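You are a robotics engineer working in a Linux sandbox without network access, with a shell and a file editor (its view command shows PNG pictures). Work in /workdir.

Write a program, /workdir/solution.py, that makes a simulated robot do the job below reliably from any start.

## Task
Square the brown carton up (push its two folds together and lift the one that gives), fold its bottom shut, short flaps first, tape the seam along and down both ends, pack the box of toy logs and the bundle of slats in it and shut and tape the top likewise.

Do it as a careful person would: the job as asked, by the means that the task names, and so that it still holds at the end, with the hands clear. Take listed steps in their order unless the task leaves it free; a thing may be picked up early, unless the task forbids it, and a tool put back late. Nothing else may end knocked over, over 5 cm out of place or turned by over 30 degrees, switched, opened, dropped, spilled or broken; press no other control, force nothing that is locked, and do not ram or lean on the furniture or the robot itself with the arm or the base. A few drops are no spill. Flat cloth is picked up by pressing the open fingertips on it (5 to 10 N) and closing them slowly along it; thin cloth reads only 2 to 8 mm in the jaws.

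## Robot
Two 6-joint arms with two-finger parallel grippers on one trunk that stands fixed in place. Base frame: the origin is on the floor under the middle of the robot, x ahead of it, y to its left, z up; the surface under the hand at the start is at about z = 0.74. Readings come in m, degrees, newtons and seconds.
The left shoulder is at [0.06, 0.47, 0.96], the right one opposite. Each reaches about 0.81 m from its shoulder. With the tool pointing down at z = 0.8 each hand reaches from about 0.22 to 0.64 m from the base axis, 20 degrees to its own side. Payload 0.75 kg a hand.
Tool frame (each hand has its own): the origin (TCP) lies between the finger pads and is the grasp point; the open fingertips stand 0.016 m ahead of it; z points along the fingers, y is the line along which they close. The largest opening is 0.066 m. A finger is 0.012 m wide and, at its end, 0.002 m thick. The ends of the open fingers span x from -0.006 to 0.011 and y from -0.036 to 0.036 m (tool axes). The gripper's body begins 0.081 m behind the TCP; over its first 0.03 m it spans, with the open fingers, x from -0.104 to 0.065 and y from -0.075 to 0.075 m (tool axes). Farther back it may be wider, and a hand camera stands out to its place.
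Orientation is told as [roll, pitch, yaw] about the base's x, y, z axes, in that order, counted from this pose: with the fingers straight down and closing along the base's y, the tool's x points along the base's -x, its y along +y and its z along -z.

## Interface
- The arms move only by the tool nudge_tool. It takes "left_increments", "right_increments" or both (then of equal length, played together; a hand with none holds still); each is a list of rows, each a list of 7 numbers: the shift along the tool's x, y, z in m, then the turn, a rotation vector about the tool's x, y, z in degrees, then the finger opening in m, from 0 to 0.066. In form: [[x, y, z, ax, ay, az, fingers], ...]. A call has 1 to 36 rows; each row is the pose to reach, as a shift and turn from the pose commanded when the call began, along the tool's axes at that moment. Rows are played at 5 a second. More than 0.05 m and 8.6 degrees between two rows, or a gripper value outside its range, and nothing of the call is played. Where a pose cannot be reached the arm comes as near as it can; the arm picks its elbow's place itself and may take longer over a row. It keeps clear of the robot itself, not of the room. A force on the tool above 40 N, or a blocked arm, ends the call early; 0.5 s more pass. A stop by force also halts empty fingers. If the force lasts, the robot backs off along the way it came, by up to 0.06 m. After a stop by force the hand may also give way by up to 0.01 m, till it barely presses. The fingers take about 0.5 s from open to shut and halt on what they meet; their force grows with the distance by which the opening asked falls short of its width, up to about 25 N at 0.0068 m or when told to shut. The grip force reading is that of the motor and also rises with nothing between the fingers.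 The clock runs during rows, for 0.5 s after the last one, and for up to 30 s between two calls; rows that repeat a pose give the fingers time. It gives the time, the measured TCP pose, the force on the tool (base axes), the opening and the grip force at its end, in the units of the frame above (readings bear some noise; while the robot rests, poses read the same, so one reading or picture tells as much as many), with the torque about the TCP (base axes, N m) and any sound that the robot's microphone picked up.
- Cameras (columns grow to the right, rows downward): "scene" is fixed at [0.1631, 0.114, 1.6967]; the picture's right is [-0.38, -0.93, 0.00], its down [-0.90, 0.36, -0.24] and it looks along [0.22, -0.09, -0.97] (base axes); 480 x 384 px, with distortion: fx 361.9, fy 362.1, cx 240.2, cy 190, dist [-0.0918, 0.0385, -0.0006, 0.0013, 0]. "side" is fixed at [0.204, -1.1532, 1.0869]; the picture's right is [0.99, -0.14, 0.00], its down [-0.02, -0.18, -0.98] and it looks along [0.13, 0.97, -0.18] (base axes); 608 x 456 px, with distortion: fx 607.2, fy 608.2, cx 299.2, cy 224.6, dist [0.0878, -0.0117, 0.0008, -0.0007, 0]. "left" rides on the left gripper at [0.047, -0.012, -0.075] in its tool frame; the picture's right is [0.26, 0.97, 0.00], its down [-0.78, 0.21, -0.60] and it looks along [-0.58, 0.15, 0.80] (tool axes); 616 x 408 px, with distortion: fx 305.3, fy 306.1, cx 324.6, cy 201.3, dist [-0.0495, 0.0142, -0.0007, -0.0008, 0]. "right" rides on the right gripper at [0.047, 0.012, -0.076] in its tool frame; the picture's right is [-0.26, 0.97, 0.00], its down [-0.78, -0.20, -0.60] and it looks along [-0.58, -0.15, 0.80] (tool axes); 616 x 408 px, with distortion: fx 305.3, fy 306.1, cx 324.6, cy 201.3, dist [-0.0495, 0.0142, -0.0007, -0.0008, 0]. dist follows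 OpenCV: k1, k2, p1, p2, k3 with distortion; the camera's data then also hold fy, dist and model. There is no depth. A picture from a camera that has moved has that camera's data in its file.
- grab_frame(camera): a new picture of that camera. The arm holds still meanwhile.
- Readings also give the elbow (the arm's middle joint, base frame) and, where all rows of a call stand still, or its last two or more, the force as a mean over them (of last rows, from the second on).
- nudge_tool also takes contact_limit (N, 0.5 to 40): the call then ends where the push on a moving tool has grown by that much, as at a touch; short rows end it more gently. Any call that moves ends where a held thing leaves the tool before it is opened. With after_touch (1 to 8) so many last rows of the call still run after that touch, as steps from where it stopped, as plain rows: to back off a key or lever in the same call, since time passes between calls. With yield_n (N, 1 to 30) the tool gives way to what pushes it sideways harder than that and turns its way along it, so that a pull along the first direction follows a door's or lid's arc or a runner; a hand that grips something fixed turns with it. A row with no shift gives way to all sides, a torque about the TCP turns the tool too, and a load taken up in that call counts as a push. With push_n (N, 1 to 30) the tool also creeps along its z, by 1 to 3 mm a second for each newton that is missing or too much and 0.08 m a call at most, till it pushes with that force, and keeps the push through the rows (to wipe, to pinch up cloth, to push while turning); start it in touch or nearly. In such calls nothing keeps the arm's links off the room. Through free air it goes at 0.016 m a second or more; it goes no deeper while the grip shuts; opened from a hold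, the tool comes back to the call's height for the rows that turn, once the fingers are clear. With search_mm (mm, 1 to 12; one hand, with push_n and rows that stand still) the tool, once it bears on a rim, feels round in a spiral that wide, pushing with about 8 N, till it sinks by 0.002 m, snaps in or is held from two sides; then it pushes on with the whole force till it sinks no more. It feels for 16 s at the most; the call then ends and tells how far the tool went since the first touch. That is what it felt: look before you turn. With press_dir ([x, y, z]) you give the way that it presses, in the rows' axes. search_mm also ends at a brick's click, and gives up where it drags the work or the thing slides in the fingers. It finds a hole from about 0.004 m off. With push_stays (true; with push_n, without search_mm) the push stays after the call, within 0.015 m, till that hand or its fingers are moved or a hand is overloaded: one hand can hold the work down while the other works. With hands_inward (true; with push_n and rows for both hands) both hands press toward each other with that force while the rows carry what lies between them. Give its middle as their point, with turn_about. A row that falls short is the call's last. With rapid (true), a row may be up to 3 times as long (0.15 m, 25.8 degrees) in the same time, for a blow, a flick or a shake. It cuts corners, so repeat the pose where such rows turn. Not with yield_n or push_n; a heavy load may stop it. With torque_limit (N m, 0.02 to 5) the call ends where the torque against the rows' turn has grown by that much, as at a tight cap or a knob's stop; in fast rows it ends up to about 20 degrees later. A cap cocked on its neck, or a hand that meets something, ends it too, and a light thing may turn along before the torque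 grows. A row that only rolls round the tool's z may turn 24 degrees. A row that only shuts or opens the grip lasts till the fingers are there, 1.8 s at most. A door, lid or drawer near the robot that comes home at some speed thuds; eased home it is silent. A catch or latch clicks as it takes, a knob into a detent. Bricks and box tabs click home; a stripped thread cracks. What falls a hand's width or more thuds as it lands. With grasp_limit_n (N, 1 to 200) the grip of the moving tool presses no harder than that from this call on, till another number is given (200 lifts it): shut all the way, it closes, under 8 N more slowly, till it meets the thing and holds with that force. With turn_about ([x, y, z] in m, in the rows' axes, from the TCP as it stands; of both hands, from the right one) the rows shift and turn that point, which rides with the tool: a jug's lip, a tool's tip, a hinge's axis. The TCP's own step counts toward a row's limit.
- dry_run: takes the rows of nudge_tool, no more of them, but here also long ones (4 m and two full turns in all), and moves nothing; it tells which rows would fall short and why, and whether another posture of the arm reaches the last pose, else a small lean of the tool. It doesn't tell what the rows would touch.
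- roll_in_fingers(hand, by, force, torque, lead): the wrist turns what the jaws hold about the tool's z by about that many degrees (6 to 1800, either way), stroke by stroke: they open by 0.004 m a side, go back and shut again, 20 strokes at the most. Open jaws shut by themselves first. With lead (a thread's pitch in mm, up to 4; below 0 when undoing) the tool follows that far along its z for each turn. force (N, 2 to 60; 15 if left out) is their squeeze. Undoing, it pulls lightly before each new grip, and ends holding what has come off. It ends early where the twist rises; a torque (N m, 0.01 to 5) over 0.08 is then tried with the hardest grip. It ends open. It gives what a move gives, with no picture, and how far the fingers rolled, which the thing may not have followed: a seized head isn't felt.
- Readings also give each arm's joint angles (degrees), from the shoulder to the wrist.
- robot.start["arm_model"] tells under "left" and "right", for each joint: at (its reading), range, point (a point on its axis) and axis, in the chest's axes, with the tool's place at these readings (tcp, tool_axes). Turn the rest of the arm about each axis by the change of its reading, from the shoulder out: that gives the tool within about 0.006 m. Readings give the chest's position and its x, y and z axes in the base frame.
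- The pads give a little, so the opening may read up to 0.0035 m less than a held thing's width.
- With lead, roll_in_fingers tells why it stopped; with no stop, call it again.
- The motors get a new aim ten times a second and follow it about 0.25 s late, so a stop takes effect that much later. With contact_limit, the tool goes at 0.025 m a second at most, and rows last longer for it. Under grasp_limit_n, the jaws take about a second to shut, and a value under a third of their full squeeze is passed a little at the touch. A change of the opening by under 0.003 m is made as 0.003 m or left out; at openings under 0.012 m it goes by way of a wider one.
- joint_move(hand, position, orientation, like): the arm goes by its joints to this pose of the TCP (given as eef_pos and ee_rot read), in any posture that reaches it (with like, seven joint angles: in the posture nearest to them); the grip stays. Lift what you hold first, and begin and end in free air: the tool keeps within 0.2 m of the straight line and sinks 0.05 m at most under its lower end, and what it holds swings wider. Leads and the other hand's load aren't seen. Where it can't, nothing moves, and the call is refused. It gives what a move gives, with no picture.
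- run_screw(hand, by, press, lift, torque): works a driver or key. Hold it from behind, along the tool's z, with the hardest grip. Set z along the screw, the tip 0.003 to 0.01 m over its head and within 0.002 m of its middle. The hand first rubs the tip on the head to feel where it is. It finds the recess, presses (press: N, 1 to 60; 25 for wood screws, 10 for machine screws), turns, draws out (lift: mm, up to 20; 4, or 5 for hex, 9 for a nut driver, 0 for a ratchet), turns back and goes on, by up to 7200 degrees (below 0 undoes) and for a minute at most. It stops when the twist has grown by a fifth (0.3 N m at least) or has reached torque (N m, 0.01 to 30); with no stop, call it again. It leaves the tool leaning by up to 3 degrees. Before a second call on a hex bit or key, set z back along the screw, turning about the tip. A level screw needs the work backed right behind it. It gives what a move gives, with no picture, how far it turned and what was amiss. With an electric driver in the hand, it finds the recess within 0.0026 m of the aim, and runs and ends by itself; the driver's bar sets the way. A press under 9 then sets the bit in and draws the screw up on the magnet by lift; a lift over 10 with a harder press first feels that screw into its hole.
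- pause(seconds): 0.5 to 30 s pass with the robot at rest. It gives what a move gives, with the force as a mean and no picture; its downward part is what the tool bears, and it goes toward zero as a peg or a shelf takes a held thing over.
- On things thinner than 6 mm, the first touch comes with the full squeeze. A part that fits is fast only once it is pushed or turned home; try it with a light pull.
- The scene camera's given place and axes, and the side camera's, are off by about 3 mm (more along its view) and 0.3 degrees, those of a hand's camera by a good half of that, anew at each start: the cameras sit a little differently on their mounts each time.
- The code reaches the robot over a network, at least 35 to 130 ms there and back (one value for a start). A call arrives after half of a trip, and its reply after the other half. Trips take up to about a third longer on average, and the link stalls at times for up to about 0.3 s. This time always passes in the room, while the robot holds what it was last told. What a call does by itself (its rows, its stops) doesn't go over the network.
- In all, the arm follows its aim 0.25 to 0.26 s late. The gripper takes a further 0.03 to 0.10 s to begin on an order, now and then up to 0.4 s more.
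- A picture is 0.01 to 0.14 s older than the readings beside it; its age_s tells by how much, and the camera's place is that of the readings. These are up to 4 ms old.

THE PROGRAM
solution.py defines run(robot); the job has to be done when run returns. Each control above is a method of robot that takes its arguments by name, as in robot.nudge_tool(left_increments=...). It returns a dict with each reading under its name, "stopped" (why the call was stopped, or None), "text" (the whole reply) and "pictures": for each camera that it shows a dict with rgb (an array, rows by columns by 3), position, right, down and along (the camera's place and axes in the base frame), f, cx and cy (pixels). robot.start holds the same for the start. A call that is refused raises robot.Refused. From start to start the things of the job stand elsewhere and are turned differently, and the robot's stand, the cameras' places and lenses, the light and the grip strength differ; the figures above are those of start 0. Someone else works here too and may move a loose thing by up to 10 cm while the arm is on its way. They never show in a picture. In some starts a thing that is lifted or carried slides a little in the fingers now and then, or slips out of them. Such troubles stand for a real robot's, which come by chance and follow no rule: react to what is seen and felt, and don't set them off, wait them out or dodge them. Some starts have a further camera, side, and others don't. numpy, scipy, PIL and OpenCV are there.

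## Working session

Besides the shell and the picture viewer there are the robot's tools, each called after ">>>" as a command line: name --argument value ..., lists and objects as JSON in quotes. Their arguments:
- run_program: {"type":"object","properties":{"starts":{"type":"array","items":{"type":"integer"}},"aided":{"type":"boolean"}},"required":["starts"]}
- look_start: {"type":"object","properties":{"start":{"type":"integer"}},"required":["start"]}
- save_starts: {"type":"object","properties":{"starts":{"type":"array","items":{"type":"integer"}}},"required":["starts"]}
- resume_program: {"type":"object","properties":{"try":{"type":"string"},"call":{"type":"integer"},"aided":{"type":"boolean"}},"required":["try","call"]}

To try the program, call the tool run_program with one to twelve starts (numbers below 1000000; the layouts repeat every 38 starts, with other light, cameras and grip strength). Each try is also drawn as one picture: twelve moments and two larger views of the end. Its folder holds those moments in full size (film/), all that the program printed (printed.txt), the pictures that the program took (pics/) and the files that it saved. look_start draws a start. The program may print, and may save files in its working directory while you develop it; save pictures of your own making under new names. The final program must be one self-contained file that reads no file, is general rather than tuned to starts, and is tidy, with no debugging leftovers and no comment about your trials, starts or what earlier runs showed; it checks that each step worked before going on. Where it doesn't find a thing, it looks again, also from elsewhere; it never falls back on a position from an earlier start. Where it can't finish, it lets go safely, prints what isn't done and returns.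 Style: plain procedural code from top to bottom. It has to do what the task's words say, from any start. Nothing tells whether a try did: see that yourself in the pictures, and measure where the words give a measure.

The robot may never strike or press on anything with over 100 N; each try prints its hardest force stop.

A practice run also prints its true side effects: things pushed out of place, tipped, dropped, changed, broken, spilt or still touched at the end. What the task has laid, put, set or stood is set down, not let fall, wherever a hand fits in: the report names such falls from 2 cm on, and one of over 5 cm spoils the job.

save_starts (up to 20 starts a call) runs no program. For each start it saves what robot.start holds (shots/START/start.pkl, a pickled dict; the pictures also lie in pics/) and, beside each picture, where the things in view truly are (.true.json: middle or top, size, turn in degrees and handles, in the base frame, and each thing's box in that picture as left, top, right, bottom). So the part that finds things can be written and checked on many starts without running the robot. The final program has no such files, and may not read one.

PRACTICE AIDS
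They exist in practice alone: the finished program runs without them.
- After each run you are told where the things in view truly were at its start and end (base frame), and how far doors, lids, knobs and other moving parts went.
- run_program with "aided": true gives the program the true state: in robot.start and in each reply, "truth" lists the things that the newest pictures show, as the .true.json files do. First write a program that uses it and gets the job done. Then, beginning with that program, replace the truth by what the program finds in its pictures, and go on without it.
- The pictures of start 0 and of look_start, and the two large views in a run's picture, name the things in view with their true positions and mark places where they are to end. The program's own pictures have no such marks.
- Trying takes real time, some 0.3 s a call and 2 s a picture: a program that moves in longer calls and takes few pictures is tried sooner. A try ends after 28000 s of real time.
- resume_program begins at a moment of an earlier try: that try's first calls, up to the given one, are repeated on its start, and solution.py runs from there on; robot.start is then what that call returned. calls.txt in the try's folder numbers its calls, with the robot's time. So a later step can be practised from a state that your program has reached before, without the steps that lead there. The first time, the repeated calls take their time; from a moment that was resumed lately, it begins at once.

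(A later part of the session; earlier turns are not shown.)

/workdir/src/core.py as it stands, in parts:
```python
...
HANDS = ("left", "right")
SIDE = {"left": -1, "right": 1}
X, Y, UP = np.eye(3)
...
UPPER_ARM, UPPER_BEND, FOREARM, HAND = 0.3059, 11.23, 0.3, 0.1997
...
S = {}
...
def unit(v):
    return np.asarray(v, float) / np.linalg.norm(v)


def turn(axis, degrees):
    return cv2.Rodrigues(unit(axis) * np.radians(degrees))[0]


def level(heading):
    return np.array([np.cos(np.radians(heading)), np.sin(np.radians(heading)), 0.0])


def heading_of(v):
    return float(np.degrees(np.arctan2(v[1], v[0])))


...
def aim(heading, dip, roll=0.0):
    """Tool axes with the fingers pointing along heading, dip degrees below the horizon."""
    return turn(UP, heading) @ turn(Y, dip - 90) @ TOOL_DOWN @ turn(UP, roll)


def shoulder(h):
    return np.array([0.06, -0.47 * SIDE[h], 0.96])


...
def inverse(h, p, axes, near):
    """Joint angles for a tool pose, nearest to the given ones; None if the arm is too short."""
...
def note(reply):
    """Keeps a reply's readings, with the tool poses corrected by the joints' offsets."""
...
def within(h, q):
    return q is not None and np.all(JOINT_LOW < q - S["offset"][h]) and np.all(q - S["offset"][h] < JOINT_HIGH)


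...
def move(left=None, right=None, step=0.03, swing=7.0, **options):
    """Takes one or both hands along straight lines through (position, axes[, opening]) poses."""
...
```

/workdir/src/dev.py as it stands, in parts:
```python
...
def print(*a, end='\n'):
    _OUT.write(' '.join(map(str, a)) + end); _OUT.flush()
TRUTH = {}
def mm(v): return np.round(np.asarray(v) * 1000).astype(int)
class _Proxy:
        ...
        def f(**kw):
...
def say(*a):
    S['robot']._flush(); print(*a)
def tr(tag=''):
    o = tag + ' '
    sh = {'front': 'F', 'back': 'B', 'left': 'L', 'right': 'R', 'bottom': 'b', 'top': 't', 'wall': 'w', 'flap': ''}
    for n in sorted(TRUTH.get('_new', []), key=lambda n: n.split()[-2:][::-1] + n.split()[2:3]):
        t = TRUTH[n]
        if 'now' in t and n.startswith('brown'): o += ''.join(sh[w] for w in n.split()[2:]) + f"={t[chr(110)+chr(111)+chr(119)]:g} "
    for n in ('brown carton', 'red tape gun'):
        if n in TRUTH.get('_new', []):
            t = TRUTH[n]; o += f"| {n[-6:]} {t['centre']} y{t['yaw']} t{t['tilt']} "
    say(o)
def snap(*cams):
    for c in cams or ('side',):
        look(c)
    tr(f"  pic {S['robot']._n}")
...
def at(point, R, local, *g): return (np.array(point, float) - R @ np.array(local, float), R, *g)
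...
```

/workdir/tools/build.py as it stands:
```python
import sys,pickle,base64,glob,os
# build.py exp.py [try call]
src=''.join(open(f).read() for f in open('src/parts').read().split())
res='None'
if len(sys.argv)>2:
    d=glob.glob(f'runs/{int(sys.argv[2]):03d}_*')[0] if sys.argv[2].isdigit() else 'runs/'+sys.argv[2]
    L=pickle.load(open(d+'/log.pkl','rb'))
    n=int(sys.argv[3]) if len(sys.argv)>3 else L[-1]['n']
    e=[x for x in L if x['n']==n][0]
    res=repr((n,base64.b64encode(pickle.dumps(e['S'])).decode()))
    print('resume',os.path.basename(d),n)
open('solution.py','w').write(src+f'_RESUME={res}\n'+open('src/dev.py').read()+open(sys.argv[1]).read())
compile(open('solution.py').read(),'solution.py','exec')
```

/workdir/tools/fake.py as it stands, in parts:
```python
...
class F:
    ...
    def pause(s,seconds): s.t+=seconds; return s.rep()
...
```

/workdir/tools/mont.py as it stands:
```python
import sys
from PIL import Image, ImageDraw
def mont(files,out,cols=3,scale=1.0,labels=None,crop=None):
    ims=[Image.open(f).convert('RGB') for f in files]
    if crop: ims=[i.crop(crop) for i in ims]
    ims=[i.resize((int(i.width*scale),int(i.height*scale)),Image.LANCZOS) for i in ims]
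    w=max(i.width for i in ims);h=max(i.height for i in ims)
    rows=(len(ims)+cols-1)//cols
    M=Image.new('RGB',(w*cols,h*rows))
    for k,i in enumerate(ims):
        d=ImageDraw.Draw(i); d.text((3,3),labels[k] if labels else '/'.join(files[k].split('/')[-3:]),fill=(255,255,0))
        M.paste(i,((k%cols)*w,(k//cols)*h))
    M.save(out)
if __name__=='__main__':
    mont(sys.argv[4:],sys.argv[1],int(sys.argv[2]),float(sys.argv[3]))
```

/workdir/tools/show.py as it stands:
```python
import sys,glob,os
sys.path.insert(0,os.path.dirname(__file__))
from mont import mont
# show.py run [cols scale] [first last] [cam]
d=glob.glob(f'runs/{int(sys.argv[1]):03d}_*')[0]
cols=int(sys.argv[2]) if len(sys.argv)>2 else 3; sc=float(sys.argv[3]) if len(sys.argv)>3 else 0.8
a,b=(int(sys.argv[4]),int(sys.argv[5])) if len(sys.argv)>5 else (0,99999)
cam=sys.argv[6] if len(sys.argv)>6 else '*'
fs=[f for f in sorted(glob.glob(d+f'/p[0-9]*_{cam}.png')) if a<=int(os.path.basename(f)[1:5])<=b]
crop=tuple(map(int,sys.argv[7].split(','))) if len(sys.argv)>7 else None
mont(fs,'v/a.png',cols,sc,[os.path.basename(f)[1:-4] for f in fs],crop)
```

View /workdir/v/a.png

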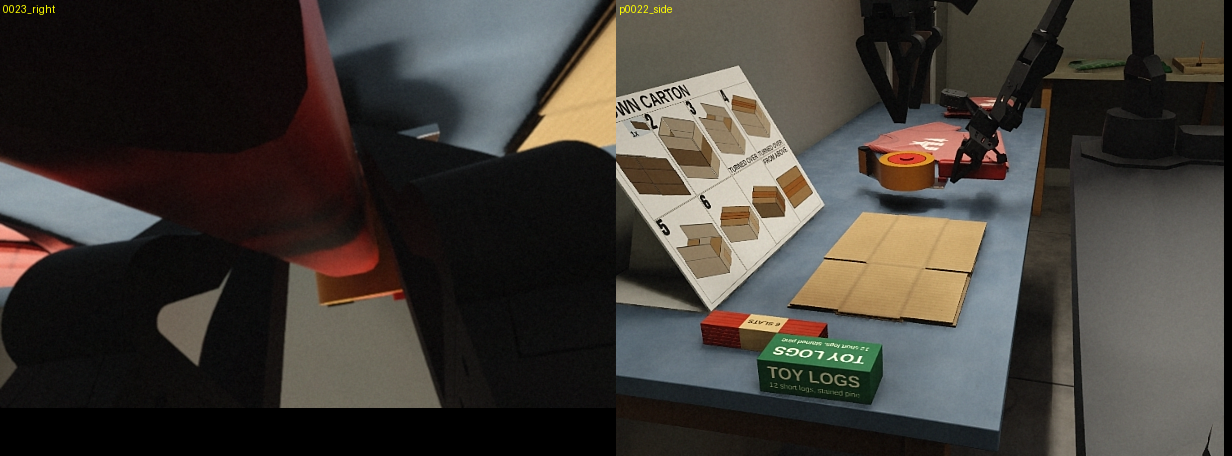

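```bash
cd /workdir; cat > tools/reach2.py <<'E'
exec(open('src/core.py').read())
S['offset']={h:np.zeros(6) for h in HANDS}
ROLLER=np.array([0.2325,-0.0345,0])
def gunpose(roller,lean,travel,dip=55):
    Gw=turn(UP,travel+90)@turn(X,lean)@np.array([[0,0,1.],[0,1,0],[-1,0,0]])
    return (np.array(roller)+Gw@(np.array([0.036,0,-0.011])-ROLLER),Gw@aim(0,dip))
for th in (90,110,130,150,170):
    print('travel',th)
    t=level(th)
    for cx in (0.35,0.40,0.45):
        o=''
        for cy in (-0.2,-0.15,-0.1,-0.05,0):
            ds=[];qs=[];ok=True
            for top in (0.905,0.835):
              C=np.array([cx,cy,top]); q=np.zeros(6)
              for s,z,L in ((-0.12,-0.045,10),(-0.12,0.012,10),(0,0.012,30),(0.12,0.012,50),(0.12,-0.045,55),(0.12,-0.045,25)):
                p,R=gunpose(C+t*s+UP*z,L,th); ds.append(np.linalg.norm(p-HAND*R[:,2]-shoulder('right')))
                n=inverse('right',p,R,q)
                if n is not None: q=n; qs.append(q); ok&=bool(within('right',q))
            qs=np.array(qs)
            o+=' %3d/%3d/%3d/%3d%s'%(max(ds)*1000,min(ds)*1000,np.abs(qs[:,4]).min(),np.abs(qs[:,4]).max(),' ' if ok else '!')
        print(cx,o)
E
python3 tools/reach2.py
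```

```text
travel 90
0.35  648/260/ 47/ 88  697/295/ 53/ 95  745/334/ 57/ 95  794/376/ 61/ 96  843/419/ 64/ 76 
0.4  661/290/ 40/ 85  708/322/ 46/ 95  756/358/ 51/ 93  804/397/ 56/ 95  852/438/ 60/ 72 
0.45  677/324/ 35/ 83  723/353/ 41/ 87  770/386/ 46/ 92  817/423/ 51/ 63  865/462/ 56/ 68 
travel 110
0.35  565/261/ 17/ 93  612/288/ 25/ 96! 660/321/ 31/ 79  709/357/ 36/ 81  759/397/ 40/ 87 
0.4  570/298/ 12/ 89  617/322/ 19/ 91  664/351/ 26/ 76  713/385/ 31/ 79  762/422/ 36/ 76 
0.45  579/338/  9/ 85  625/359/ 16/ 67  672/386/ 22/ 74  720/417/ 27/ 74  769/451/ 32/ 75 
travel 130
0.35  468/292/  9/ 78! 515/312/  2/ 79! 561/338/  5/ 82  609/369/ 11/ 88! 656/404/ 16/ 68 
0.4  466/334/ 12/ 72! 513/352/  6/ 74! 560/375/  4/ 77! 607/403/  8/ 82  655/435/ 14/ 64 
0.45  470/372/ 15/ 67! 516/393/  9/ 69! 563/415/  7/ 72! 610/440/  9/ 78! 658/470/ 14/ 62 
travel 150
0.35  412/279/ 19/ 67! 426/322/ 23/ 66! 452/362/ 18/ 65! 497/405/ 14/ 65! 543/439/ 12/ 66!
0.4  450/287/ 10/ 61! 462/331/ 15/ 60! 480/377/ 20/ 59! 501/420/ 19/ 60! 538/463/ 17/ 60!
0.45  490/304/  4/ 56! 501/346/ 10/ 55! 517/390/ 14/ 54! 537/435/ 19/ 54! 561/481/ 23/ 55!
travel 170
0.35  462/204/  8/ 61  476/247/  7/ 58  494/291/  3/ 55! 516/336/  5/ 52! 543/382/  9/ 50!
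0.4  502/188/  5/ 63  515/237/  5/ 59  532/286/  7/ 56  553/335/  6/ 55! 577/384/  8/ 56!
0.45  544/185/ 14/ 68  556/234/  8/ 65  571/284/  5/ 63! 591/333/  2/ 64  614/383/  3/ 57!
```

```bash
cd /workdir; cat >> src/dev.py <<'E'
def box():
    """true centre, long axis (to the left), axis towards the bottom flaps"""
    g=lambda n,k='centre': np.array(TRUTH['brown carton '+n][k]) if n else np.array(TRUTH['brown carton'][k])
    for n,s in (('left wall',1),('right wall',1),('back wall',1)):
        if 'brown carton '+n in TRUTH['_new']: pass
    c=(g('')+g('back wall'))/2
    return c, unit(g('left wall')-g('right wall')), unit(g('left wall','axis'))
def ang(tag=''):
    o=''
    for n in sorted(TRUTH['_new'],key=lambda n:n.split()[-2:][::-1]):
        if n.endswith('flap') or n.endswith('left wall'): o+=' '+''.join(w[0] for w in n.split()[2:4])+'=%.0f'%TRUTH[n]['now']
    return o
def tr(tag=''):
    o=tag+ang()
    if 'brown carton' in TRUTH.get('_new',[]): t=TRUTH['brown carton']; o+=f" | C{mm(t['centre'])} y{t['yaw']:.0f} t{t['tilt']}"
    if 'red tape gun' in TRUTH.get('_new',[]) and S['width']['right']<0.03 and S['width']['right']>0.015: t=TRUTH['red tape gun']; o+=f" | G{mm(t['centre'])} y{t['yaw']:.0f} t{t['tilt']}"
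    say(o)
E
python3 - <<'E'
s=open('/workdir/src/dev.py').read()
s=s.replace("def tr(tag=''):\n    o=tag+ang()","def tr(tag=''):\n    if not TRUTH: return\n    o=tag+ang()")
open('/workdir/src/dev.py','w').write(s)
E
cat > exp/e20.py <<'E'
END=np.array([0.0045,0,0.016])
def clamp(c,yaw,phi,gap):
    out={}
    tau=np.interp(phi,[0,90,180],[30,-20,-35])
    for h in HANDS:
        e=level(yaw)*-SIDE[h]
        R=turn(level(yaw),phi)@aim(heading_of(-e),tau)
        out[h]=at(c+e*(0.109+gap+0.0055*abs(np.sin(np.radians(tau)))),R,END,0.06)
    return out
def seq(gs): return {h:[g[h] for g in gs] for h in HANDS}
def up(g,z): return {h:(v[0]+UP*z,*v[1:]) for h,v in g.items()}
def shortf(c,yaw,d,z,dip=60):
    out={}
    for h in HANDS:
        e=level(yaw)*-SIDE[h]
        out[h]=at(c+e*(0.107-d)+UP*(0.042+z),aim(heading_of(-e),dip),END,0.0)
    return out
def experiment():
    c=np.array([0.441,-0.0635,0.8135]); yaw=92
    g=clamp(c,yaw,0,0.03)
    move(**up(g,0.10)); move(**g); move(**clamp(c,yaw,0,-0.012),step=0.005); snap('side')
    c2=np.array([0.40,-0.14,0.856]); y2=115
    gs=[clamp(c+UP*0.08,yaw,0,-0.012)]+[clamp((c+UP*0.08)*(1-t)+(c2+UP*0.04)*t,yaw+(y2-yaw)*t,90*t,-0.012) for t in np.linspace(0.1,1,10)]
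    move(**seq(gs[:6]),step=0.012,swing=4); snap('side')
    move(**seq(gs[6:]),step=0.012,swing=4); snap('side')
    move(**clamp(c2,y2,90,-0.012),step=0.006); snap('side')
    move(**clamp(c2,y2,90,0.03),step=0.008); snap('side','scene')
    move(**up(clamp(c2,y2,90,0.05),0.06))
    move(**shortf(c2,y2,-0.03,0.05)); snap('side')
    for d,z in ((0.0,0.05),(0.025,0.04),(0.04,0.02),(0.04,0.0),(0.035,-0.015)):
        move(**shortf(c2,y2,d,z),step=0.006); snap('side')
    move(**seq([shortf(c2,y2,0.04,0.03),shortf(c2,y2,0.02,0.09)]),step=0.008); snap('side','scene')
E
python3 tools/build.py exp/e20.py 23 56 && python3 tools/fake.py
```

```text
resume 023_start2 56
fake time 10 Traceback (most recent call last):
  File "solution.py", line 289, in run
    experiment()
    ~~~~~~~~~~^^
  File "solution.py", line 360, in experiment
    move(**seq(gs[6:]),step=0.012,swing=4); snap('side')
    ~~~~^^^^^^^^^^^^^^^^^^^^^^^^^^^^^^^^^^
  File "solution.py", line 191, in move
    return play({h: plan_rows(h, poses[h]) for h in paths}, **options)
                    ~~~~~~~~~^^^^^^^^^^^^^
  File "solution.py", line 145, in plan_rows
    raise Unfinished(f"the {h} hand can't reach {np.round(p, 3)} {new}")
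Unfinished: the left hand can't reach [ 0.37  -0.017  0.896] [  56.1883   40.1055  112.2772  175.7293   65.5258 -105.7626]


left [  29.   27.   95.   80.   44. -135.] [  41.   42.  108.  134.   61. -113.]
right [   7.   23.   92.   75.   57. -138.] [ 16.  45. 107.  86.  93. -92.]
```

```bash
cd /workdir; sed -i 's/\[30,-20,-35\]/[30,5,-35]/; s/y2=115/y2=112/' exp/e20.py; python3 tools/build.py exp/e20.py 23 56 && python3 tools/fake.py
```

```text
resume 023_start2 56
fake time 33 ok
left [  29.   24.   59.    6.   44. -135.] [ 59.  48. 124. 157.  71. -13.]
right [  -2.   16.   77.   34.   57. -138.] [ 22.  59. 107.  86. 112. -42.]
```

```bash
cd /workdir; ls runs | tail -3; tail -5 solution.py | cut -c1-150; grep -c _RESUME solution.py
```

```text
022_start2
023_start2
024_start2
    move(**up(clamp(c2,y2,90,0.05),0.06))
    move(**shortf(c2,y2,-0.03,0.05)); snap('side')
    for d,z in ((0.0,0.05),(0.025,0.04),(0.04,0.02),(0.04,0.0),(0.035,-0.015)):
        move(**shortf(c2,y2,d,z),step=0.006); snap('side')
    move(**seq([shortf(c2,y2,0.04,0.03),shortf(c2,y2,0.02,0.09)]),step=0.008); snap('side','scene')
4
```

>>> resume_program --try "023_start2" --call 56 --aided true

```text
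start 2: the program ran to its end; ended at 105 s after 29 calls; force stops 0; side effects: none; picture: runs/025_start2/film.png
truly, at the start (base frame, m): brown carton middle [0.437, -0.01, 0.742], turned -90.0 degrees; box of toy logs middle [0.446, 0.238, 0.761], turned 2.0 degrees; brown carton inside top [0.397, -0.01, 0.813], turned -90.0 degrees; bundle of slats middle [0.542, 0.18, 0.755], turned 0.0 degrees; brown carton front bottom flap middle [0.356, -0.01, 0.742], turned to 0.0 degrees (shut 90.0, open 0.0); brown carton left bottom flap middle [0.36, 0.025, 0.748], turned to 0.0 degrees (shut 90.0, open 0.0); brown carton back bottom flap middle [0.356, -0.15, 0.751], turned to 0.0 degrees (shut 90.0, open 0.0); brown carton left wall middle [0.437, 0.025, 0.748], turned to 2.0 degrees (shut 90.0, open 0.0); brown carton back wall middle [0.437, -0.15, 0.751], turned to 178.0 degrees (shut 90.0, open 0.0); brown carton left top flap middle [0.514, 0.025, 0.748], turned to 0.0 degrees (shut 90.0, open 0.0); brown carton front top flap middle [0.518, -0.01, 0.742], turned to 0.0 degrees (shut 90.0, open 0.0); brown carton back top flap middle [0.518, -0.15, 0.751], turned to 0.0 degrees (shut 90.0, open 0.0); red tape gun middle [0.456, -0.364, 0.769], turned 0.0 degrees; carton leaflet middle [0.741, -0.08, 0.873], turned -90.0 degrees
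truly, at the end (base frame, m): brown carton middle [0.337, -0.163, 0.856], turned -66.0 degrees; box of toy logs middle [0.446, 0.238, 0.761], turned 2.0 degrees; brown carton inside top [0.403, -0.133, 0.896], turned -66.0 degrees; bundle of slats middle [0.542, 0.18, 0.755], turned 0.0 degrees; brown carton left bottom flap middle [0.371, -0.066, 0.919], turned to 54.9 degrees (shut 90.0, open 0.0); brown carton right bottom flap middle [0.437, -0.206, 0.918], turned to 55.8 degrees (shut 90.0, open 0.0); brown carton front bottom flap middle [0.337, -0.163, 0.938], turned to -1.4 degrees (shut 90.0, open 0.0); brown carton back bottom flap middle [0.472, -0.109, 0.938], turned to -1.5 degrees (shut 90.0, open 0.0); brown carton left wall middle [0.36, -0.039, 0.856], turned to 87.1 degrees (shut 90.0, open 0.0); brown carton right wall middle [0.448, -0.234, 0.856], turned to 87.1 degrees (shut 90.0, open 0.0); brown carton back wall middle [0.471, -0.11, 0.856], turned to 92.9 degrees (shut 90.0, open 0.0); brown carton left top flap middle [0.36, -0.039, 0.779], turned to 0.0 degrees (shut 90.0, open 0.0); brown carton right top flap middle [0.448, -0.234, 0.779], turned to -0.0 degrees (shut 90.0, open 0.0); brown carton front top flap middle [0.338, -0.163, 0.775], turned to 0.3 degrees (shut 90.0, open 0.0); brown carton back top flap middle [0.471, -0.11, 0.775], turned to -0.0 degrees (shut 90.0, open 0.0); red tape gun middle [0.467, -0.38, 0.769], turned -1.0 degrees
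truly, parts that move: brown carton front bottom flap turns from 90 (shut) to 0 (open) degrees: 0 at the start, -1.5 to 1.3 on the way, -1.4 at the end; brown carton left bottom flap turns from 90 (shut) to 0 (open) degrees: 0 at the start, 0 to 109 on the way, 54.9 at the end; brown carton back bottom flap turns from 90 (shut) to 0 (open) degrees: 0 at the start, -1.7 to 0 on the way, -1.5 at the end; brown carton left wall turns from 90 (shut) to 0 (open) degrees: 2 at the start, 2 to 135.1 on the way, 87.1 at the end; brown carton back wall turns from 90 (shut) to 0 (open) degrees: 178 at the start, 45 to 178 on the way, 92.9 at the end; brown carton left top flap turns from 90 (shut) to 0 (open) degrees: 0 at the start, 0 to 0 on the way, 0 at the end; brown carton front top flap turns from 90 (shut) to 0 (open) degrees: 0 at the start, -0.9 to 0.3 on the way, 0.3 at the end; brown carton back top flap turns from 90 (shut) to 0 (open) degrees: 0 at the start, -0.1 to 1.2 on the way, -0 at the end
```

```bash
cd /workdir; cut -c1-150 runs/025_start2/log.txt; python3 tools/show.py 25 4 0.6 0 999 side
```

```text
#57 t72 | l [436 89 927] e[0 0 1] a0.2 F[-6 4 2] w61.0 | r [446 -217 925] e[0 0 -1] a0.3 F[0 0 2] w61.0
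#58 t74 | l [434 89 827] e[-2 -1 2] a0.2 F[-8 3 4] w61.0 | r [447 -218 825] e[0 -1 -1] a0.2 F[-8 -2 4] w61.0
#59 t76 | l [445 60 826] e[8 12 1] a1.1 F[-12 26 10] w61.6 | r [452 -190 826] e[7 -15  0] a1.4 F[-10 -22 10] w61.6
  pic 60 rb=-0 lb=0 bb=0 fb=1 lt=0 rt=-0 bt=0 ft=0 lw=88 | C[449 -60 742] y-88 t0
#61 t81 | l [410 20 897] e[7 11 -4] a0.8 F[0 14 2] w61.0 | r [458 -228 899] e[7 -17 -2] a1.6 F[-8 -16  2] w61.0
  pic 62 lb=0 rb=-0 bb=0 fb=1 rt=-0 lt=0 bt=0 ft=0 lw=84 | C[ 376 -105  841] y-79 t46
#63 t85 | l [366 -28 895] e[3 5 -1] a0.2 F[-5 16 4] w61.4 | r [459 -262 895] e[12 -20 -1] a2.6 F[9 -17  1] w61.0
  pic 64 rb=-0 lb=0 bb=0 fb=1 lt=0 rt=-0 bt=0 ft=0 lw=86
#65 t87 | l [364 -29 859] e[1 4 3] a0.8 F[-15 29 12] w59.9 | r [463 -263 870] e[15 -20 14] a2.7 F[-2 -19 21] w60.8
  pic 66 lb=0 rb=-0 bb=0 fb=1 rt=-0 lt=0 bt=0 ft=0 lw=86
#67 t89 | l [348  7 855] e[0 1 -1] a0.3 F[4 -6 -8] w58.9 | r [466 -275 872] e[3 6 16] a1.6 F[-10  6 19] w59.6
  pic 69 rb=-0 lb=0 bb=0 fb=1 lt=0 rt=-0 bt=0 ft=0 lw=86 | C[ 337 -163  856] y-66 t90
#70 t90 | l [341 24 915] e[1 0 -1] a0.4 F[4 -5 -7] w58.9 | r [471 -301 915] e[0 -1 -1] a0.3 F[-2 0 -4] w59.6
#71 t94 | l [348 -9 964] e[1 0 0] a0.2 F[-6 11 -2] w0.0 | r [453 -271 964] e[0 0 -1] a0.3 F[13 3 0] w0.0
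  pic 72 rb=-0 lb=0 fb=1 bb=0 lt=0 rt=-0 ft=0 bt=0 lw=86 | C[ 337 -163  856] y-66 t90
#73 t96 | l [359 -36 963] e[0 1 -1] a0.2 F[-8 14 -2] w0.0 | r [444 -246 963] e[2 -3 -1] a0.5 F[13 1 2] w0.0
  pic 74 lb=9 rb=7 fb=1 bb=0 lt=0 rt=-0 ft=0 bt=0 lw=86 | C[ 337 -162  856] y-66 t90
#75 t97 | l [368 -58 954] e[0 2 0] a0.3 F[-8 16 -2] w0.0 | r [436 -226 955] e[4 -6 0] a1.0 F[3 -3 5] w0.0
  pic 76 lb=37 rb=32 fb=0 bb=0 lt=0 rt=-0 ft=0 bt=0 lw=86 | C[ 337 -161  856] y-66 t90
#77 t99 | l [374 -73 937] e[0 1 3] a0.2 F[-10 16  2] w0.0 | r [431 -210 937] e[4 -4 3] a0.7 F[3 -3 7] w0.0
  pic 78 lb=63 rb=60 fb=-2 bb=-1 lt=0 rt=-0 ft=-0 bt=0 lw=86 | C[ 338 -162  856] y-66 t90
#79 t100 | l [376 -76 924] e[3 -2 10] a1.4 F[4 -4 9] w0.0 | r [429 -204 923] e[2 2 9] a1.1 F[2 -2 12] w0.0
  pic 80 lb=82 rb=83 fb=-2 bb=-2 rt=-0 lt=0 ft=-1 bt=1 lw=87 | C[ 339 -162  856] y-66 t90
#81 t102 | l [373 -72 907] e[1 -3 8] a1.1 F[8 -14  3] w0.0 | r [429 -207 905] e[0 4 6] a1.2 F[2 2 10] w0.0
  pic 82 lb=109 rb=109 fb=-1 bb=-2 rt=-0 lt=0 ft=0 bt=-0 lw=87 | C[ 338 -163  856] y-66 t90
#83 t105 | l [367 -55 1004] e[1 0 0] a0.5 F[-1 1 -6] w0.0 | r [435 -225 1004] e[0 0 0] a0.3 F[-1 0 -6] w0.0
  pic 85 lb=55 rb=56 fb=-1 bb=-2 lt=0 rt=-0 ft=0 bt=-0 lw=87 | C[ 337 -163  856] y-66 t90
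```

View /workdir/v/a.png

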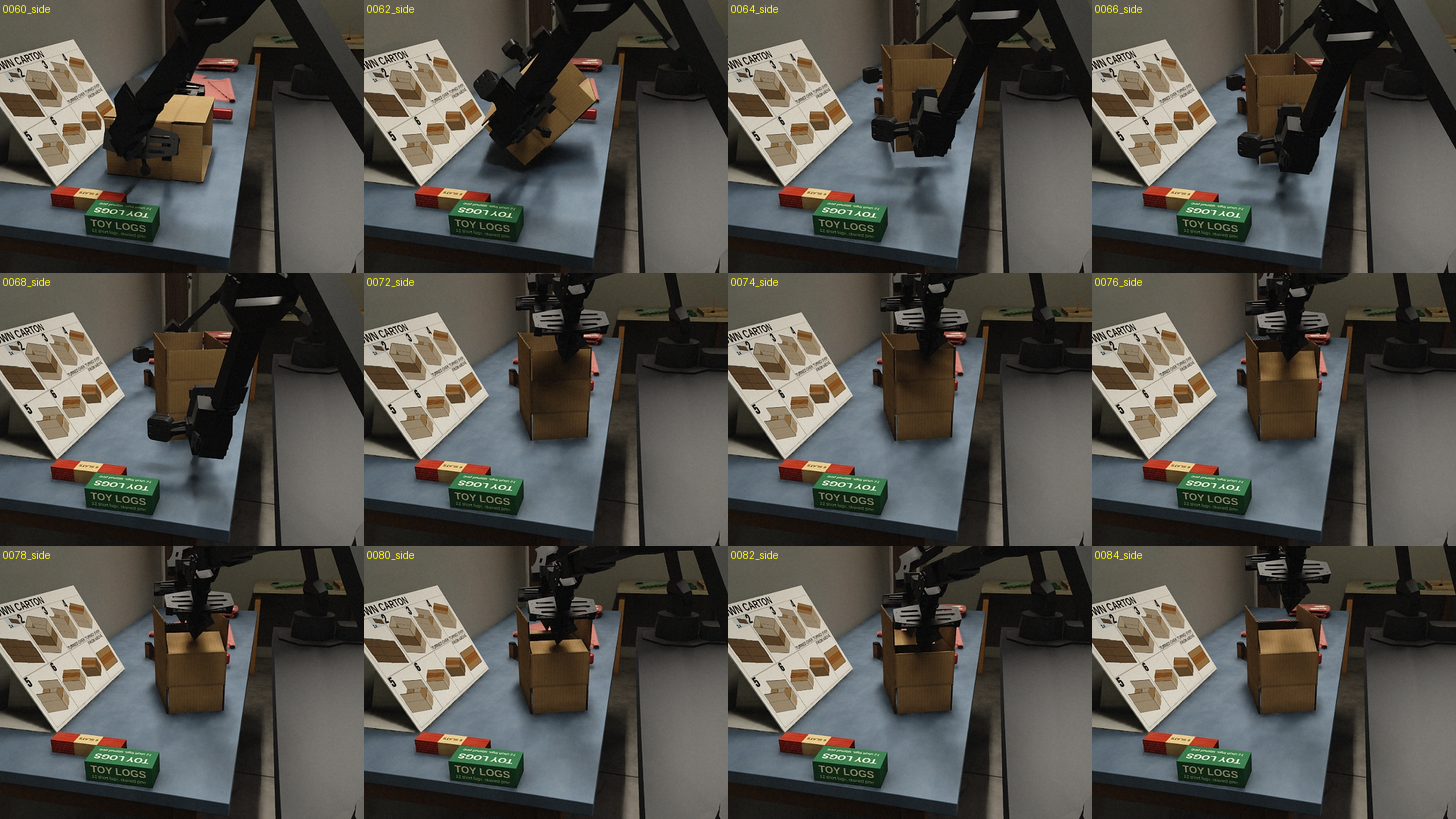

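```bash
cd /workdir; cat > exp/e21.py <<'E'
END=np.array([0.0045,0,0.016])
def seq(gs): return {h:[g[h] for g in gs] for h in HANDS}
def up(g,z): return {h:(v[0]+UP*z,*v[1:]) for h,v in g.items()}
c=np.array([0.404,-0.136,0.856]); yaw=114
def longf(d,z,along=0.015,dip=42,grip=0.0):
    out={}
    for h in HANDS:
        e=level(yaw)*-SIDE[h]; s=level(yaw-90)*-SIDE[h]
        out[h]=at(c+e*along+s*(0.072-d)+UP*(0.046+z),aim(heading_of(-e),dip),END,grip)
    return out
def experiment():
    move(**longf(-0.035,0.10,0.05)); move(**longf(-0.03,0.05)); snap('side')
    for d,z in ((0.0,0.05),(0.012,0.05),(0.028,0.045),(0.042,0.03),(0.048,0.015),(0.05,0.003)):
        r=move(**longf(d,z),step=0.005); snap('side')
        if r['stopped']: return
    snap('scene')
E
python3 tools/build.py exp/e21.py 25 85 && python3 tools/fake.py
```

```text
resume 025_start2 85
fake time 11 ok
left [ 46.  35.  53.  16.  25. -33.] [ 56.  45.  67.  23.  41. -23.]
right [  16.    0.   98.   53.   70. -115.] [  22.   24.  115.   57.   81. -110.]
```

>>> resume_program --try "025_start2" --call 85 --aided true

```text
start 2: the program ran to its end; ended at 116 s after 13 calls; force stops 0; side effects: order carton back bottom is still touched; order carton front bottom is still touched; picture: runs/026_start2/film.png
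truly, at the start (base frame, m): brown carton middle [0.437, -0.01, 0.742], turned -90.0 degrees; box of toy logs middle [0.446, 0.238, 0.761], turned 2.0 degrees; brown carton inside top [0.397, -0.01, 0.813], turned -90.0 degrees; bundle of slats middle [0.542, 0.18, 0.755], turned 0.0 degrees; brown carton front bottom flap middle [0.356, -0.01, 0.742], turned to 0.0 degrees (shut 90.0, open 0.0); brown carton left bottom flap middle [0.36, 0.025, 0.748], turned to 0.0 degrees (shut 90.0, open 0.0); brown carton back bottom flap middle [0.356, -0.15, 0.751], turned to 0.0 degrees (shut 90.0, open 0.0); brown carton left wall middle [0.437, 0.025, 0.748], turned to 2.0 degrees (shut 90.0, open 0.0); brown carton back wall middle [0.437, -0.15, 0.751], turned to 178.0 degrees (shut 90.0, open 0.0); brown carton left top flap middle [0.514, 0.025, 0.748], turned to 0.0 degrees (shut 90.0, open 0.0); brown carton front top flap middle [0.518, -0.01, 0.742], turned to 0.0 degrees (shut 90.0, open 0.0); brown carton back top flap middle [0.518, -0.15, 0.751], turned to 0.0 degrees (shut 90.0, open 0.0); red tape gun middle [0.456, -0.364, 0.769], turned 0.0 degrees; carton leaflet middle [0.741, -0.08, 0.873], turned -90.0 degrees
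truly, at the end (base frame, m): brown carton middle [0.383, -0.151, 0.857], turned -54.0 degrees; box of toy logs middle [0.446, 0.238, 0.761], turned 2.0 degrees; brown carton inside top [0.442, -0.108, 0.894], turned -54.0 degrees; bundle of slats middle [0.542, 0.18, 0.755], turned 0.0 degrees; brown carton front bottom flap middle [0.387, -0.148, 0.938], turned to 4.8 degrees (shut 90.0, open 0.0); brown carton back bottom flap middle [0.498, -0.067, 0.934], turned to 4.8 degrees (shut 90.0, open 0.0); brown carton right bottom flap middle [0.488, -0.17, 0.917], turned to 55.8 degrees (shut 90.0, open 0.0); brown carton left bottom flap middle [0.397, -0.045, 0.917], turned to 55.4 degrees (shut 90.0, open 0.0); brown carton back wall middle [0.499, -0.067, 0.853], turned to 90.2 degrees (shut 90.0, open 0.0); brown carton right wall middle [0.504, -0.195, 0.855], turned to 89.8 degrees (shut 90.0, open 0.0); brown carton left wall middle [0.378, -0.022, 0.855], turned to 89.8 degrees (shut 90.0, open 0.0); brown carton front top flap middle [0.38, -0.154, 0.775], turned to -3.6 degrees (shut 90.0, open 0.0); brown carton back top flap middle [0.489, -0.074, 0.774], turned to 17.7 degrees (shut 90.0, open 0.0); brown carton right top flap middle [0.502, -0.196, 0.777], turned to 0.2 degrees (shut 90.0, open 0.0); brown carton left top flap middle [0.377, -0.024, 0.777], turned to -0.0 degrees (shut 90.0, open 0.0); carton leaflet middle [0.741, -0.08, 0.873], turned -90.0 degrees
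truly, parts that move: brown carton front bottom flap turns from 90 (shut) to 0 (open) degrees: 0 at the start, -1.5 to 5.1 on the way, 4.8 at the end; brown carton left bottom flap turns from 90 (shut) to 0 (open) degrees: 0 at the start, 0 to 109 on the way, 55.4 at the end; brown carton back bottom flap turns from 90 (shut) to 0 (open) degrees: 0 at the start, -1.7 to 5.1 on the way, 4.8 at the end; brown carton left wall turns from 90 (shut) to 0 (open) degrees: 2 at the start, 2 to 89.9 on the way, 89.8 at the end; brown carton back wall turns from 90 (shut) to 0 (open) degrees: 178 at the start, 90.1 to 178 on the way, 90.2 at the end; brown carton left top flap turns from 90 (shut) to 0 (open) degrees: 0 at the start, 0 to 0 on the way, -0 at the end; brown carton front top flap turns from 90 (shut) to 0 (open) degrees: 0 at the start, -14.9 to 0.3 on the way, -3.6 at the end; brown carton back top flap turns from 90 (shut) to 0 (open) degrees: 0 at the start, -0.1 to 17.9 on the way, 17.7 at the end
```

```bash
cd /workdir; cut -c1-150 runs/026_start2/log.txt; python3 tools/show.py 26 4 0.9 0 999 side 200,0,560,330
```

```text
#86 t107 | l [480 -39 1015] e[2 0 -1] a0.4 F[-10  9 -2] w0.0 | r [329 -233 1016] e[-1 0 0] a0.3 F[10 3 0] w0.0
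#87 t108 | l [487 -73 965] e[0 0 -1] a0.3 F[-11 11  0] w0.0 | r [320 -199 967] e[0 0 1] a0.1 F[2 0 4] w0.0
  pic 88 fb=-1 bb=-2 lb=55 rb=56 bt=-0 ft=0 lt=0 rt=-0 lw=87 | C[ 337 -163  856] y-66 t90
#89 t110 | l [475 -75 973] e[15 10 7] a1.8 F[16 -8 2] w0.0 | r [346 -188 969] e[-2 -1 3] a0.5 F[-13 -9  3] w0.0
  pic 90 fb=5 bb=5 lb=55 rb=56 ft=-0 bt=2 rt=-0 lt=0 lw=90 | C[ 348 -163  856] y-62 t90
#91 t112 | l [477 -71 975] e[28 19 9] a3.1 F[20 -4 3] w0.0 | r [356 -184 969] e[-3 -2 3] a0.8 F[-17 -13  4] w0.0
  pic 92 fb=5 bb=5 rb=56 lb=55 ft=-1 bt=2 rt=-0 lt=0 lw=90 | C[ 356 -162  856] y-59 t90
#93 t113 | l [481 -64 977] e[47 32 16] a4.5 F[23 5 6] w0.0 | r [369 -180 968] e[-5 -4 7] a0.4 F[-24 -18 10] w0.0
  pic 94 fb=5 bb=5 rb=56 lb=55 ft=-4 bt=6 rt=-0 lt=0 lw=90 | C[ 367 -160  856] y-55 t90
#95 t115 | l [493 -54 975] e[71 48 29] a7.6 F[26 10 14] w0.0 | r [383 -172 966] e[-3 -2 20] a1.7 F[-24 -20 20] w0.0
  pic 96 fb=5 bb=5 rb=56 lb=55 ft=-15 bt=17 rt=-0 lt=0 lw=90 | C[ 380 -152  854] y-54 t90
#97 t116 | l [498 -51 974] e[0 0 0] a0.0 F[-4 4 0] w0.0 | r [386 -170 966] e[0 0 0] a0.1 F[0 -1 2] w0.0 stopped in row 4 (left hand): the arm was bloc
  pic 98 fb=5 bb=5 rb=56 lb=55 ft=-4 bt=18 rt=0 lt=-0 lw=90 | C[ 383 -151  857] y-54 t91
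```

```bash
cd /workdir; cat > exp/e22.py <<'E'
END=np.array([0.0045,0,0.016]); LOW=np.array([0.010,0,0.016])
def seq(gs): return {h:[g[h] for g in gs] for h in HANDS}
c=np.array([0.404,-0.136,0.856]); yaw=114
def shortf(a,r,dip=55):
    out={}
    for h in HANDS:
        e=level(yaw)*-SIDE[h]
        out[h]=at(c+e*(0.105-r*np.sin(np.radians(a)))+UP*(0.042+r*np.cos(np.radians(a))),aim(heading_of(-e),dip),LOW,0.0)
    return out
def back(a0):
    move(**seq([shortf(a,0.04) for a in range(a0,55,-10)]+[shortf(30,0.09)]),step=0.004); snap('side')
def experiment():
    for a in (120,135,145):
        move(**shortf(a,0.038),step=0.004); snap('side')
    back(135)
    move(**seq([shortf(a,0.04) for a in range(50,146,10)]),step=0.006); snap('side')
    note(S['robot'].pause(seconds=10)); back(135)
    move(**seq([shortf(a,0.04) for a in range(50,146,10)]+[shortf(160,0.036,60)]),step=0.006); snap('side')
    back(145)
E
python3 tools/build.py exp/e22.py 25 82 && python3 tools/fake.py
```

```text
resume 025_start2 82
fake time 48 ok
left [ 58.  34.  56.   5.  32. -16.] [ 59.  37.  78.   9.  54. -11.]
right [  18.   19.   82.   37.   67. -111.] [ 22.  28.  93.  42.  81. -97.]
```

>>> resume_program --try "025_start2" --call 82 --aided true

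```text
start 2: the program ran to its end; ended at 151 s after 17 calls; force stops 0; side effects: none; picture: runs/027_start2/film.png
truly, at the start (base frame, m): brown carton middle [0.437, -0.01, 0.742], turned -90.0 degrees; box of toy logs middle [0.446, 0.238, 0.761], turned 2.0 degrees; brown carton inside top [0.397, -0.01, 0.813], turned -90.0 degrees; bundle of slats middle [0.542, 0.18, 0.755], turned 0.0 degrees; brown carton front bottom flap middle [0.356, -0.01, 0.742], turned to 0.0 degrees (shut 90.0, open 0.0); brown carton left bottom flap middle [0.36, 0.025, 0.748], turned to 0.0 degrees (shut 90.0, open 0.0); brown carton back bottom flap middle [0.356, -0.15, 0.751], turned to 0.0 degrees (shut 90.0, open 0.0); brown carton left wall middle [0.437, 0.025, 0.748], turned to 2.0 degrees (shut 90.0, open 0.0); brown carton back wall middle [0.437, -0.15, 0.751], turned to 178.0 degrees (shut 90.0, open 0.0); brown carton left top flap middle [0.514, 0.025, 0.748], turned to 0.0 degrees (shut 90.0, open 0.0); brown carton front top flap middle [0.518, -0.01, 0.742], turned to 0.0 degrees (shut 90.0, open 0.0); brown carton back top flap middle [0.518, -0.15, 0.751], turned to 0.0 degrees (shut 90.0, open 0.0); red tape gun middle [0.456, -0.364, 0.769], turned 0.0 degrees; carton leaflet middle [0.741, -0.08, 0.873], turned -90.0 degrees
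truly, at the end (base frame, m): brown carton middle [0.341, -0.168, 0.856], turned -64.0 degrees; box of toy logs middle [0.446, 0.238, 0.761], turned 2.0 degrees; brown carton inside top [0.406, -0.137, 0.896], turned -64.0 degrees; bundle of slats middle [0.542, 0.18, 0.755], turned 0.0 degrees; brown carton right bottom flap middle [0.44, -0.206, 0.915], turned to 61.4 degrees (shut 90.0, open 0.0); brown carton left bottom flap middle [0.375, -0.074, 0.905], turned to 78.6 degrees (shut 90.0, open 0.0); brown carton front bottom flap middle [0.341, -0.168, 0.938], turned to 0.6 degrees (shut 90.0, open 0.0); brown carton back bottom flap middle [0.472, -0.108, 0.938], turned to -1.1 degrees (shut 90.0, open 0.0); brown carton left wall middle [0.36, -0.042, 0.856], turned to 88.8 degrees (shut 90.0, open 0.0); brown carton right wall middle [0.453, -0.235, 0.856], turned to 88.8 degrees (shut 90.0, open 0.0); brown carton back wall middle [0.472, -0.108, 0.856], turned to 91.2 degrees (shut 90.0, open 0.0); brown carton left top flap middle [0.36, -0.042, 0.779], turned to -0.0 degrees (shut 90.0, open 0.0); brown carton right top flap middle [0.453, -0.235, 0.779], turned to -0.0 degrees (shut 90.0, open 0.0); brown carton front top flap middle [0.341, -0.169, 0.775], turned to -0.2 degrees (shut 90.0, open 0.0); brown carton back top flap middle [0.471, -0.109, 0.775], turned to 0.7 degrees (shut 90.0, open 0.0); red tape gun middle [0.467, -0.38, 0.769], turned -1.0 degrees
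truly, parts that move: brown carton front bottom flap turns from 90 (shut) to 0 (open) degrees: 0 at the start, -1.5 to 5.7 on the way, 0.6 at the end; brown carton left bottom flap turns from 90 (shut) to 0 (open) degrees: 0 at the start, 0 to 137.1 on the way, 78.6 at the end; brown carton back bottom flap turns from 90 (shut) to 0 (open) degrees: 0 at the start, -1.7 to 0 on the way, -1.1 at the end; brown carton left wall turns from 90 (shut) to 0 (open) degrees: 2 at the start, 2 to 91.6 on the way, 88.8 at the end; brown carton back wall turns from 90 (shut) to 0 (open) degrees: 178 at the start, 88.4 to 178 on the way, 91.2 at the end; brown carton left top flap turns from 90 (shut) to 0 (open) degrees: 0 at the start, 0 to 0 on the way, -0 at the end; brown carton front top flap turns from 90 (shut) to 0 (open) degrees: 0 at the start, -1.5 to 0.3 on the way, -0.2 at the end; brown carton back top flap turns from 90 (shut) to 0 (open) degrees: 0 at the start, -0.1 to 1.8 on the way, 0.7 at the end
```

```bash
cd /workdir; cut -c1-150 runs/027_start2/log.txt
```

```text
#83 t103 | l [375 -71 908] e[1 -2 10] a1.1 F[6 -12  2] w0.0 | r [433 -197 907] e[-1 5 9] a1.2 F[-11 -2  9] w0.0
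  pic 84 lb=106 rb=104 bb=-2 fb=4 lt=0 rt=-0 bt=2 ft=-1 lw=87 | C[ 339 -162  856] y-66 t90
#85 t104 | l [373 -67 904] e[1 -3 14] a1.6 F[7 -14  4] w0.0 | r [434 -197 907] e[-2 12 17] a2.0 F[-1 5 21] w0.0
  pic 86 rb=103 lb=115 bb=-2 fb=5 lt=0 rt=-0 bt=2 ft=-2 lw=87 | C[ 340 -162  856] y-66 t90
#87 t105 | l [372 -62 899] e[2 -3 14] a1.7 F[8 -13  2] w0.0 | r [437 -199 907] e[-1 14 22] a3.0 F[6 9 30] w0.0
  pic 88 rb=103 lb=131 bb=-2 fb=6 lt=0 rt=-0 bt=2 ft=-2 lw=88 | C[ 341 -163  857] y-66 t90
#89 t112 | l [378 -80 994] e[-1 0 -1] a0.2 F[-7 13 -4] w0.0 | r [429 -192 994] e[0 0 -1] a0.2 F[-1 0 -6] w0.0
  pic 90 rb=58 lb=69 fb=2 bb=-1 lt=0 rt=-0 ft=-1 bt=1 lw=90 | C[ 342 -166  856] y-66 t90
#91 t119 | l [373 -66 898] e[1 -3 12] a1.2 F[8 -13  2] w0.0 | r [435 -197 907] e[-1 12 21] a2.6 F[3 7 28] w0.0
  pic 92 rb=103 lb=128 bb=-1 fb=2 lt=-0 rt=-0 ft=-1 bt=1 lw=89 | C[ 342 -165  857] y-66 t90
#93 t129 | l [373 -65 899] e[1 -2 12] a1.3 F[5 -10  1] w0.0 | r [436 -198 908] e[-1 11 21] a3.0 F[2 5 28] w0.0
#94 t136 | l [379 -80 994] e[-1 0 0] a0.3 F[-8 14 -4] w0.0 | r [429 -191 994] e[0 1 -1] a0.3 F[0 -1 -5] w0.0
  pic 95 rb=59 lb=76 fb=1 bb=-1 lt=-0 rt=-0 ft=-0 bt=1 lw=90 | C[ 342 -167  856] y-65 t90
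#96 t143 | l [368 -57 898] e[2 -6 15] a2.2 F[0 -1 0] w0.0 | r [441 -206 906] e[-1 14 23] a3.0 F[-6 6 10] w0.0
  pic 97 rb=111 lb=137 bb=-1 fb=2 lt=-0 rt=-0 bt=1 ft=-0 lw=92 | C[ 341 -166  857] y-65 t90
#98 t151 | l [379 -80 994] e[-1 0 0] a0.2 F[-9 14 -3] w0.0 | r [428 -192 994] e[-1 0 0] a0.2 F[0 -1 -6] w0.0
  pic 99 rb=61 lb=79 fb=1 bb=-1 lt=-0 rt=-0 ft=-0 bt=1 lw=89 | C[ 341 -168  856] y-64 t90
```

```bash
cd /workdir; python3 - <<'E'
import sys; sys.path.insert(0,'tools')
from mont import mont
fs=['runs/027_start2/p0084_side.png','runs/027_start2/p0088_side.png','runs/027_start2/p0097_side.png']
mont(fs,'v/a.png',3,2,[f[-14:-4] for f in fs],(250,0,480,250))
E
ls runs/027_start2/film
```

```text
00_70s.png
01_76s.png
02_81s.png
03_87s.png
04_94s.png
05_99s.png
06_112s.png
07_119s.png
08_129s.png
09_136s.png
10_151s.png
11_151s.png
```

View /workdir/v/a.png

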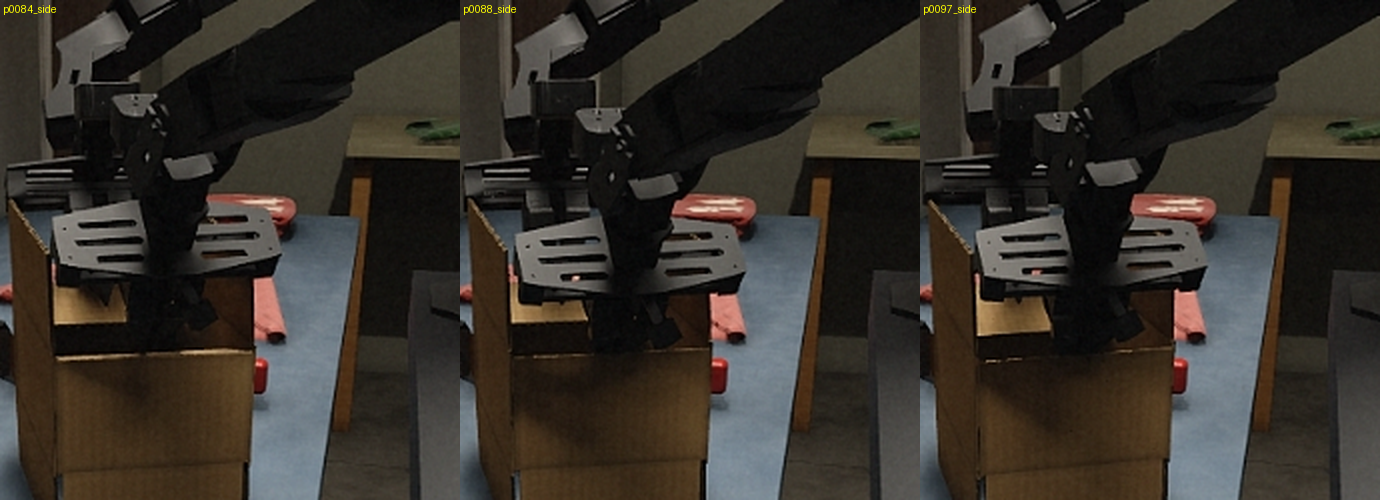

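```bash
cd /workdir; cat > exp/e23.py <<'E'
LOW=np.array([0.008,0,0.016])
c=np.array([0.404,-0.136,0.902]); yaw=114
e1,e2=level(yaw),level(yaw-90)
def one(h,along,lat,z,dip=40):
    e=e1*-SIDE[h]
    return at(c+e*along+e2*lat+UP*z,aim(heading_of(-e),dip),LOW,0.0)
def two(h,sg,I,O,alongI=None,alongO=None,dip=38):
    e=e1*-SIDE[h]; R0=aim(heading_of(-e),dip); n=-R0[:,0]
    v=e2*sg*(O[0]-I[0])+n*(O[1]-I[1])/n[2]
    w=np.linalg.norm(v); y=unit(v)*np.sign(R0[:,1]@e2*sg)
    R=np.column_stack([np.cross(y,R0[:,2]),y,R0[:,2]])
    mid=c+e*alongI+e2*sg*I[0]+UP*I[1]+v/2 if alongI is not None else c+e*alongO+e2*sg*O[0]+UP*O[1]-v/2
    return at(mid,R,LOW,w)
def M(v): return np.array(v)*1e-3
def experiment():
    sg=1
    both=lambda d,z: {h:one(h,0.107-d,-sg*0.022,z) for h in HANDS}
    move(**both(-0.04,0.05)); 
    path=[both(*M(p)) for p in ((0,50),(20,45),(36,28),(42,5),(42,-10))]
    move(**{h:[g[h] for g in path] for h in HANDS},step=0.006); snap('side')
    h='right'
    move(right=[one(h,0.085,-sg*0.022,0.04),one(h,0.15,0,0.06),two(h,sg,M((22,50)),M((88,50)),0.15),two(h,sg,M((22,45)),M((88,45)),0.07)],step=0.012); snap('side')
    move(right=two(h,sg,M((22,-10)),M((88,-10)),0.062),step=0.005); snap('side')
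    for O in ((76,18),(62,26),(48,22)):
        move(right=two(h,sg,M((20,-10)),M(O),0.062),step=0.004,swing=4); snap('side')
    for I,O in (((-5,5),(44,20)),((-20,22),(42,18)),((-20,20),(38,0)),((10,6),(36,-6)),((35,-5.8),(36,-6))):
        move(right=two(h,sg,M(I),M(O),alongO=0.035),step=0.004,swing=4); snap('side')
    h='left'
    move(left=[one(h,0.08,-sg*0.022,0.03),one(h,0.15,-sg*0.03,0.05),two(h,-sg,M((24,45)),M((90,45)),0.15),two(h,-sg,M((24,45)),M((90,45)),0.045)],step=0.012); snap('side')
    for O in ((62,45),(46,34),(36,16),(33,-6)):
        move(left=two(h,-sg,M((O[0]-66,O[1])),M(O),0.045),step=0.005); snap('side')
    move(right=[one('right',0.04,0.035,0.03),one('right',0.15,0.035,0.1)],step=0.01); snap('side','scene')
E
python3 tools/build.py exp/e23.py 25 70 && python3 tools/fake.py
```

```text
resume 025_start2 70
fake time 47 ok
left [ 58.  12.  79.   3.  11. -36.] [ 65.  36. 105.  30.  19.  -6.]
right [   5.   22.   65.   51.   74. -170.] [ 20.  40.  99.  59.  98. -83.]
```

```bash
cd /workdir; sed -i 's/    sg=1$/    sg=-1/' exp/e23.py; python3 tools/build.py exp/e23.py 25 70 && python3 tools/fake.py
```

```text
resume 025_start2 70
fake time 48 ok
left [ 52.  13.  74.  23.  13. -47.] [ 58.  36. 103.  38.  24. -30.]
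right [   6.   15.   65.   51.   72. -150.] [ 19.  34. 107.  60.  98. -64.]
```

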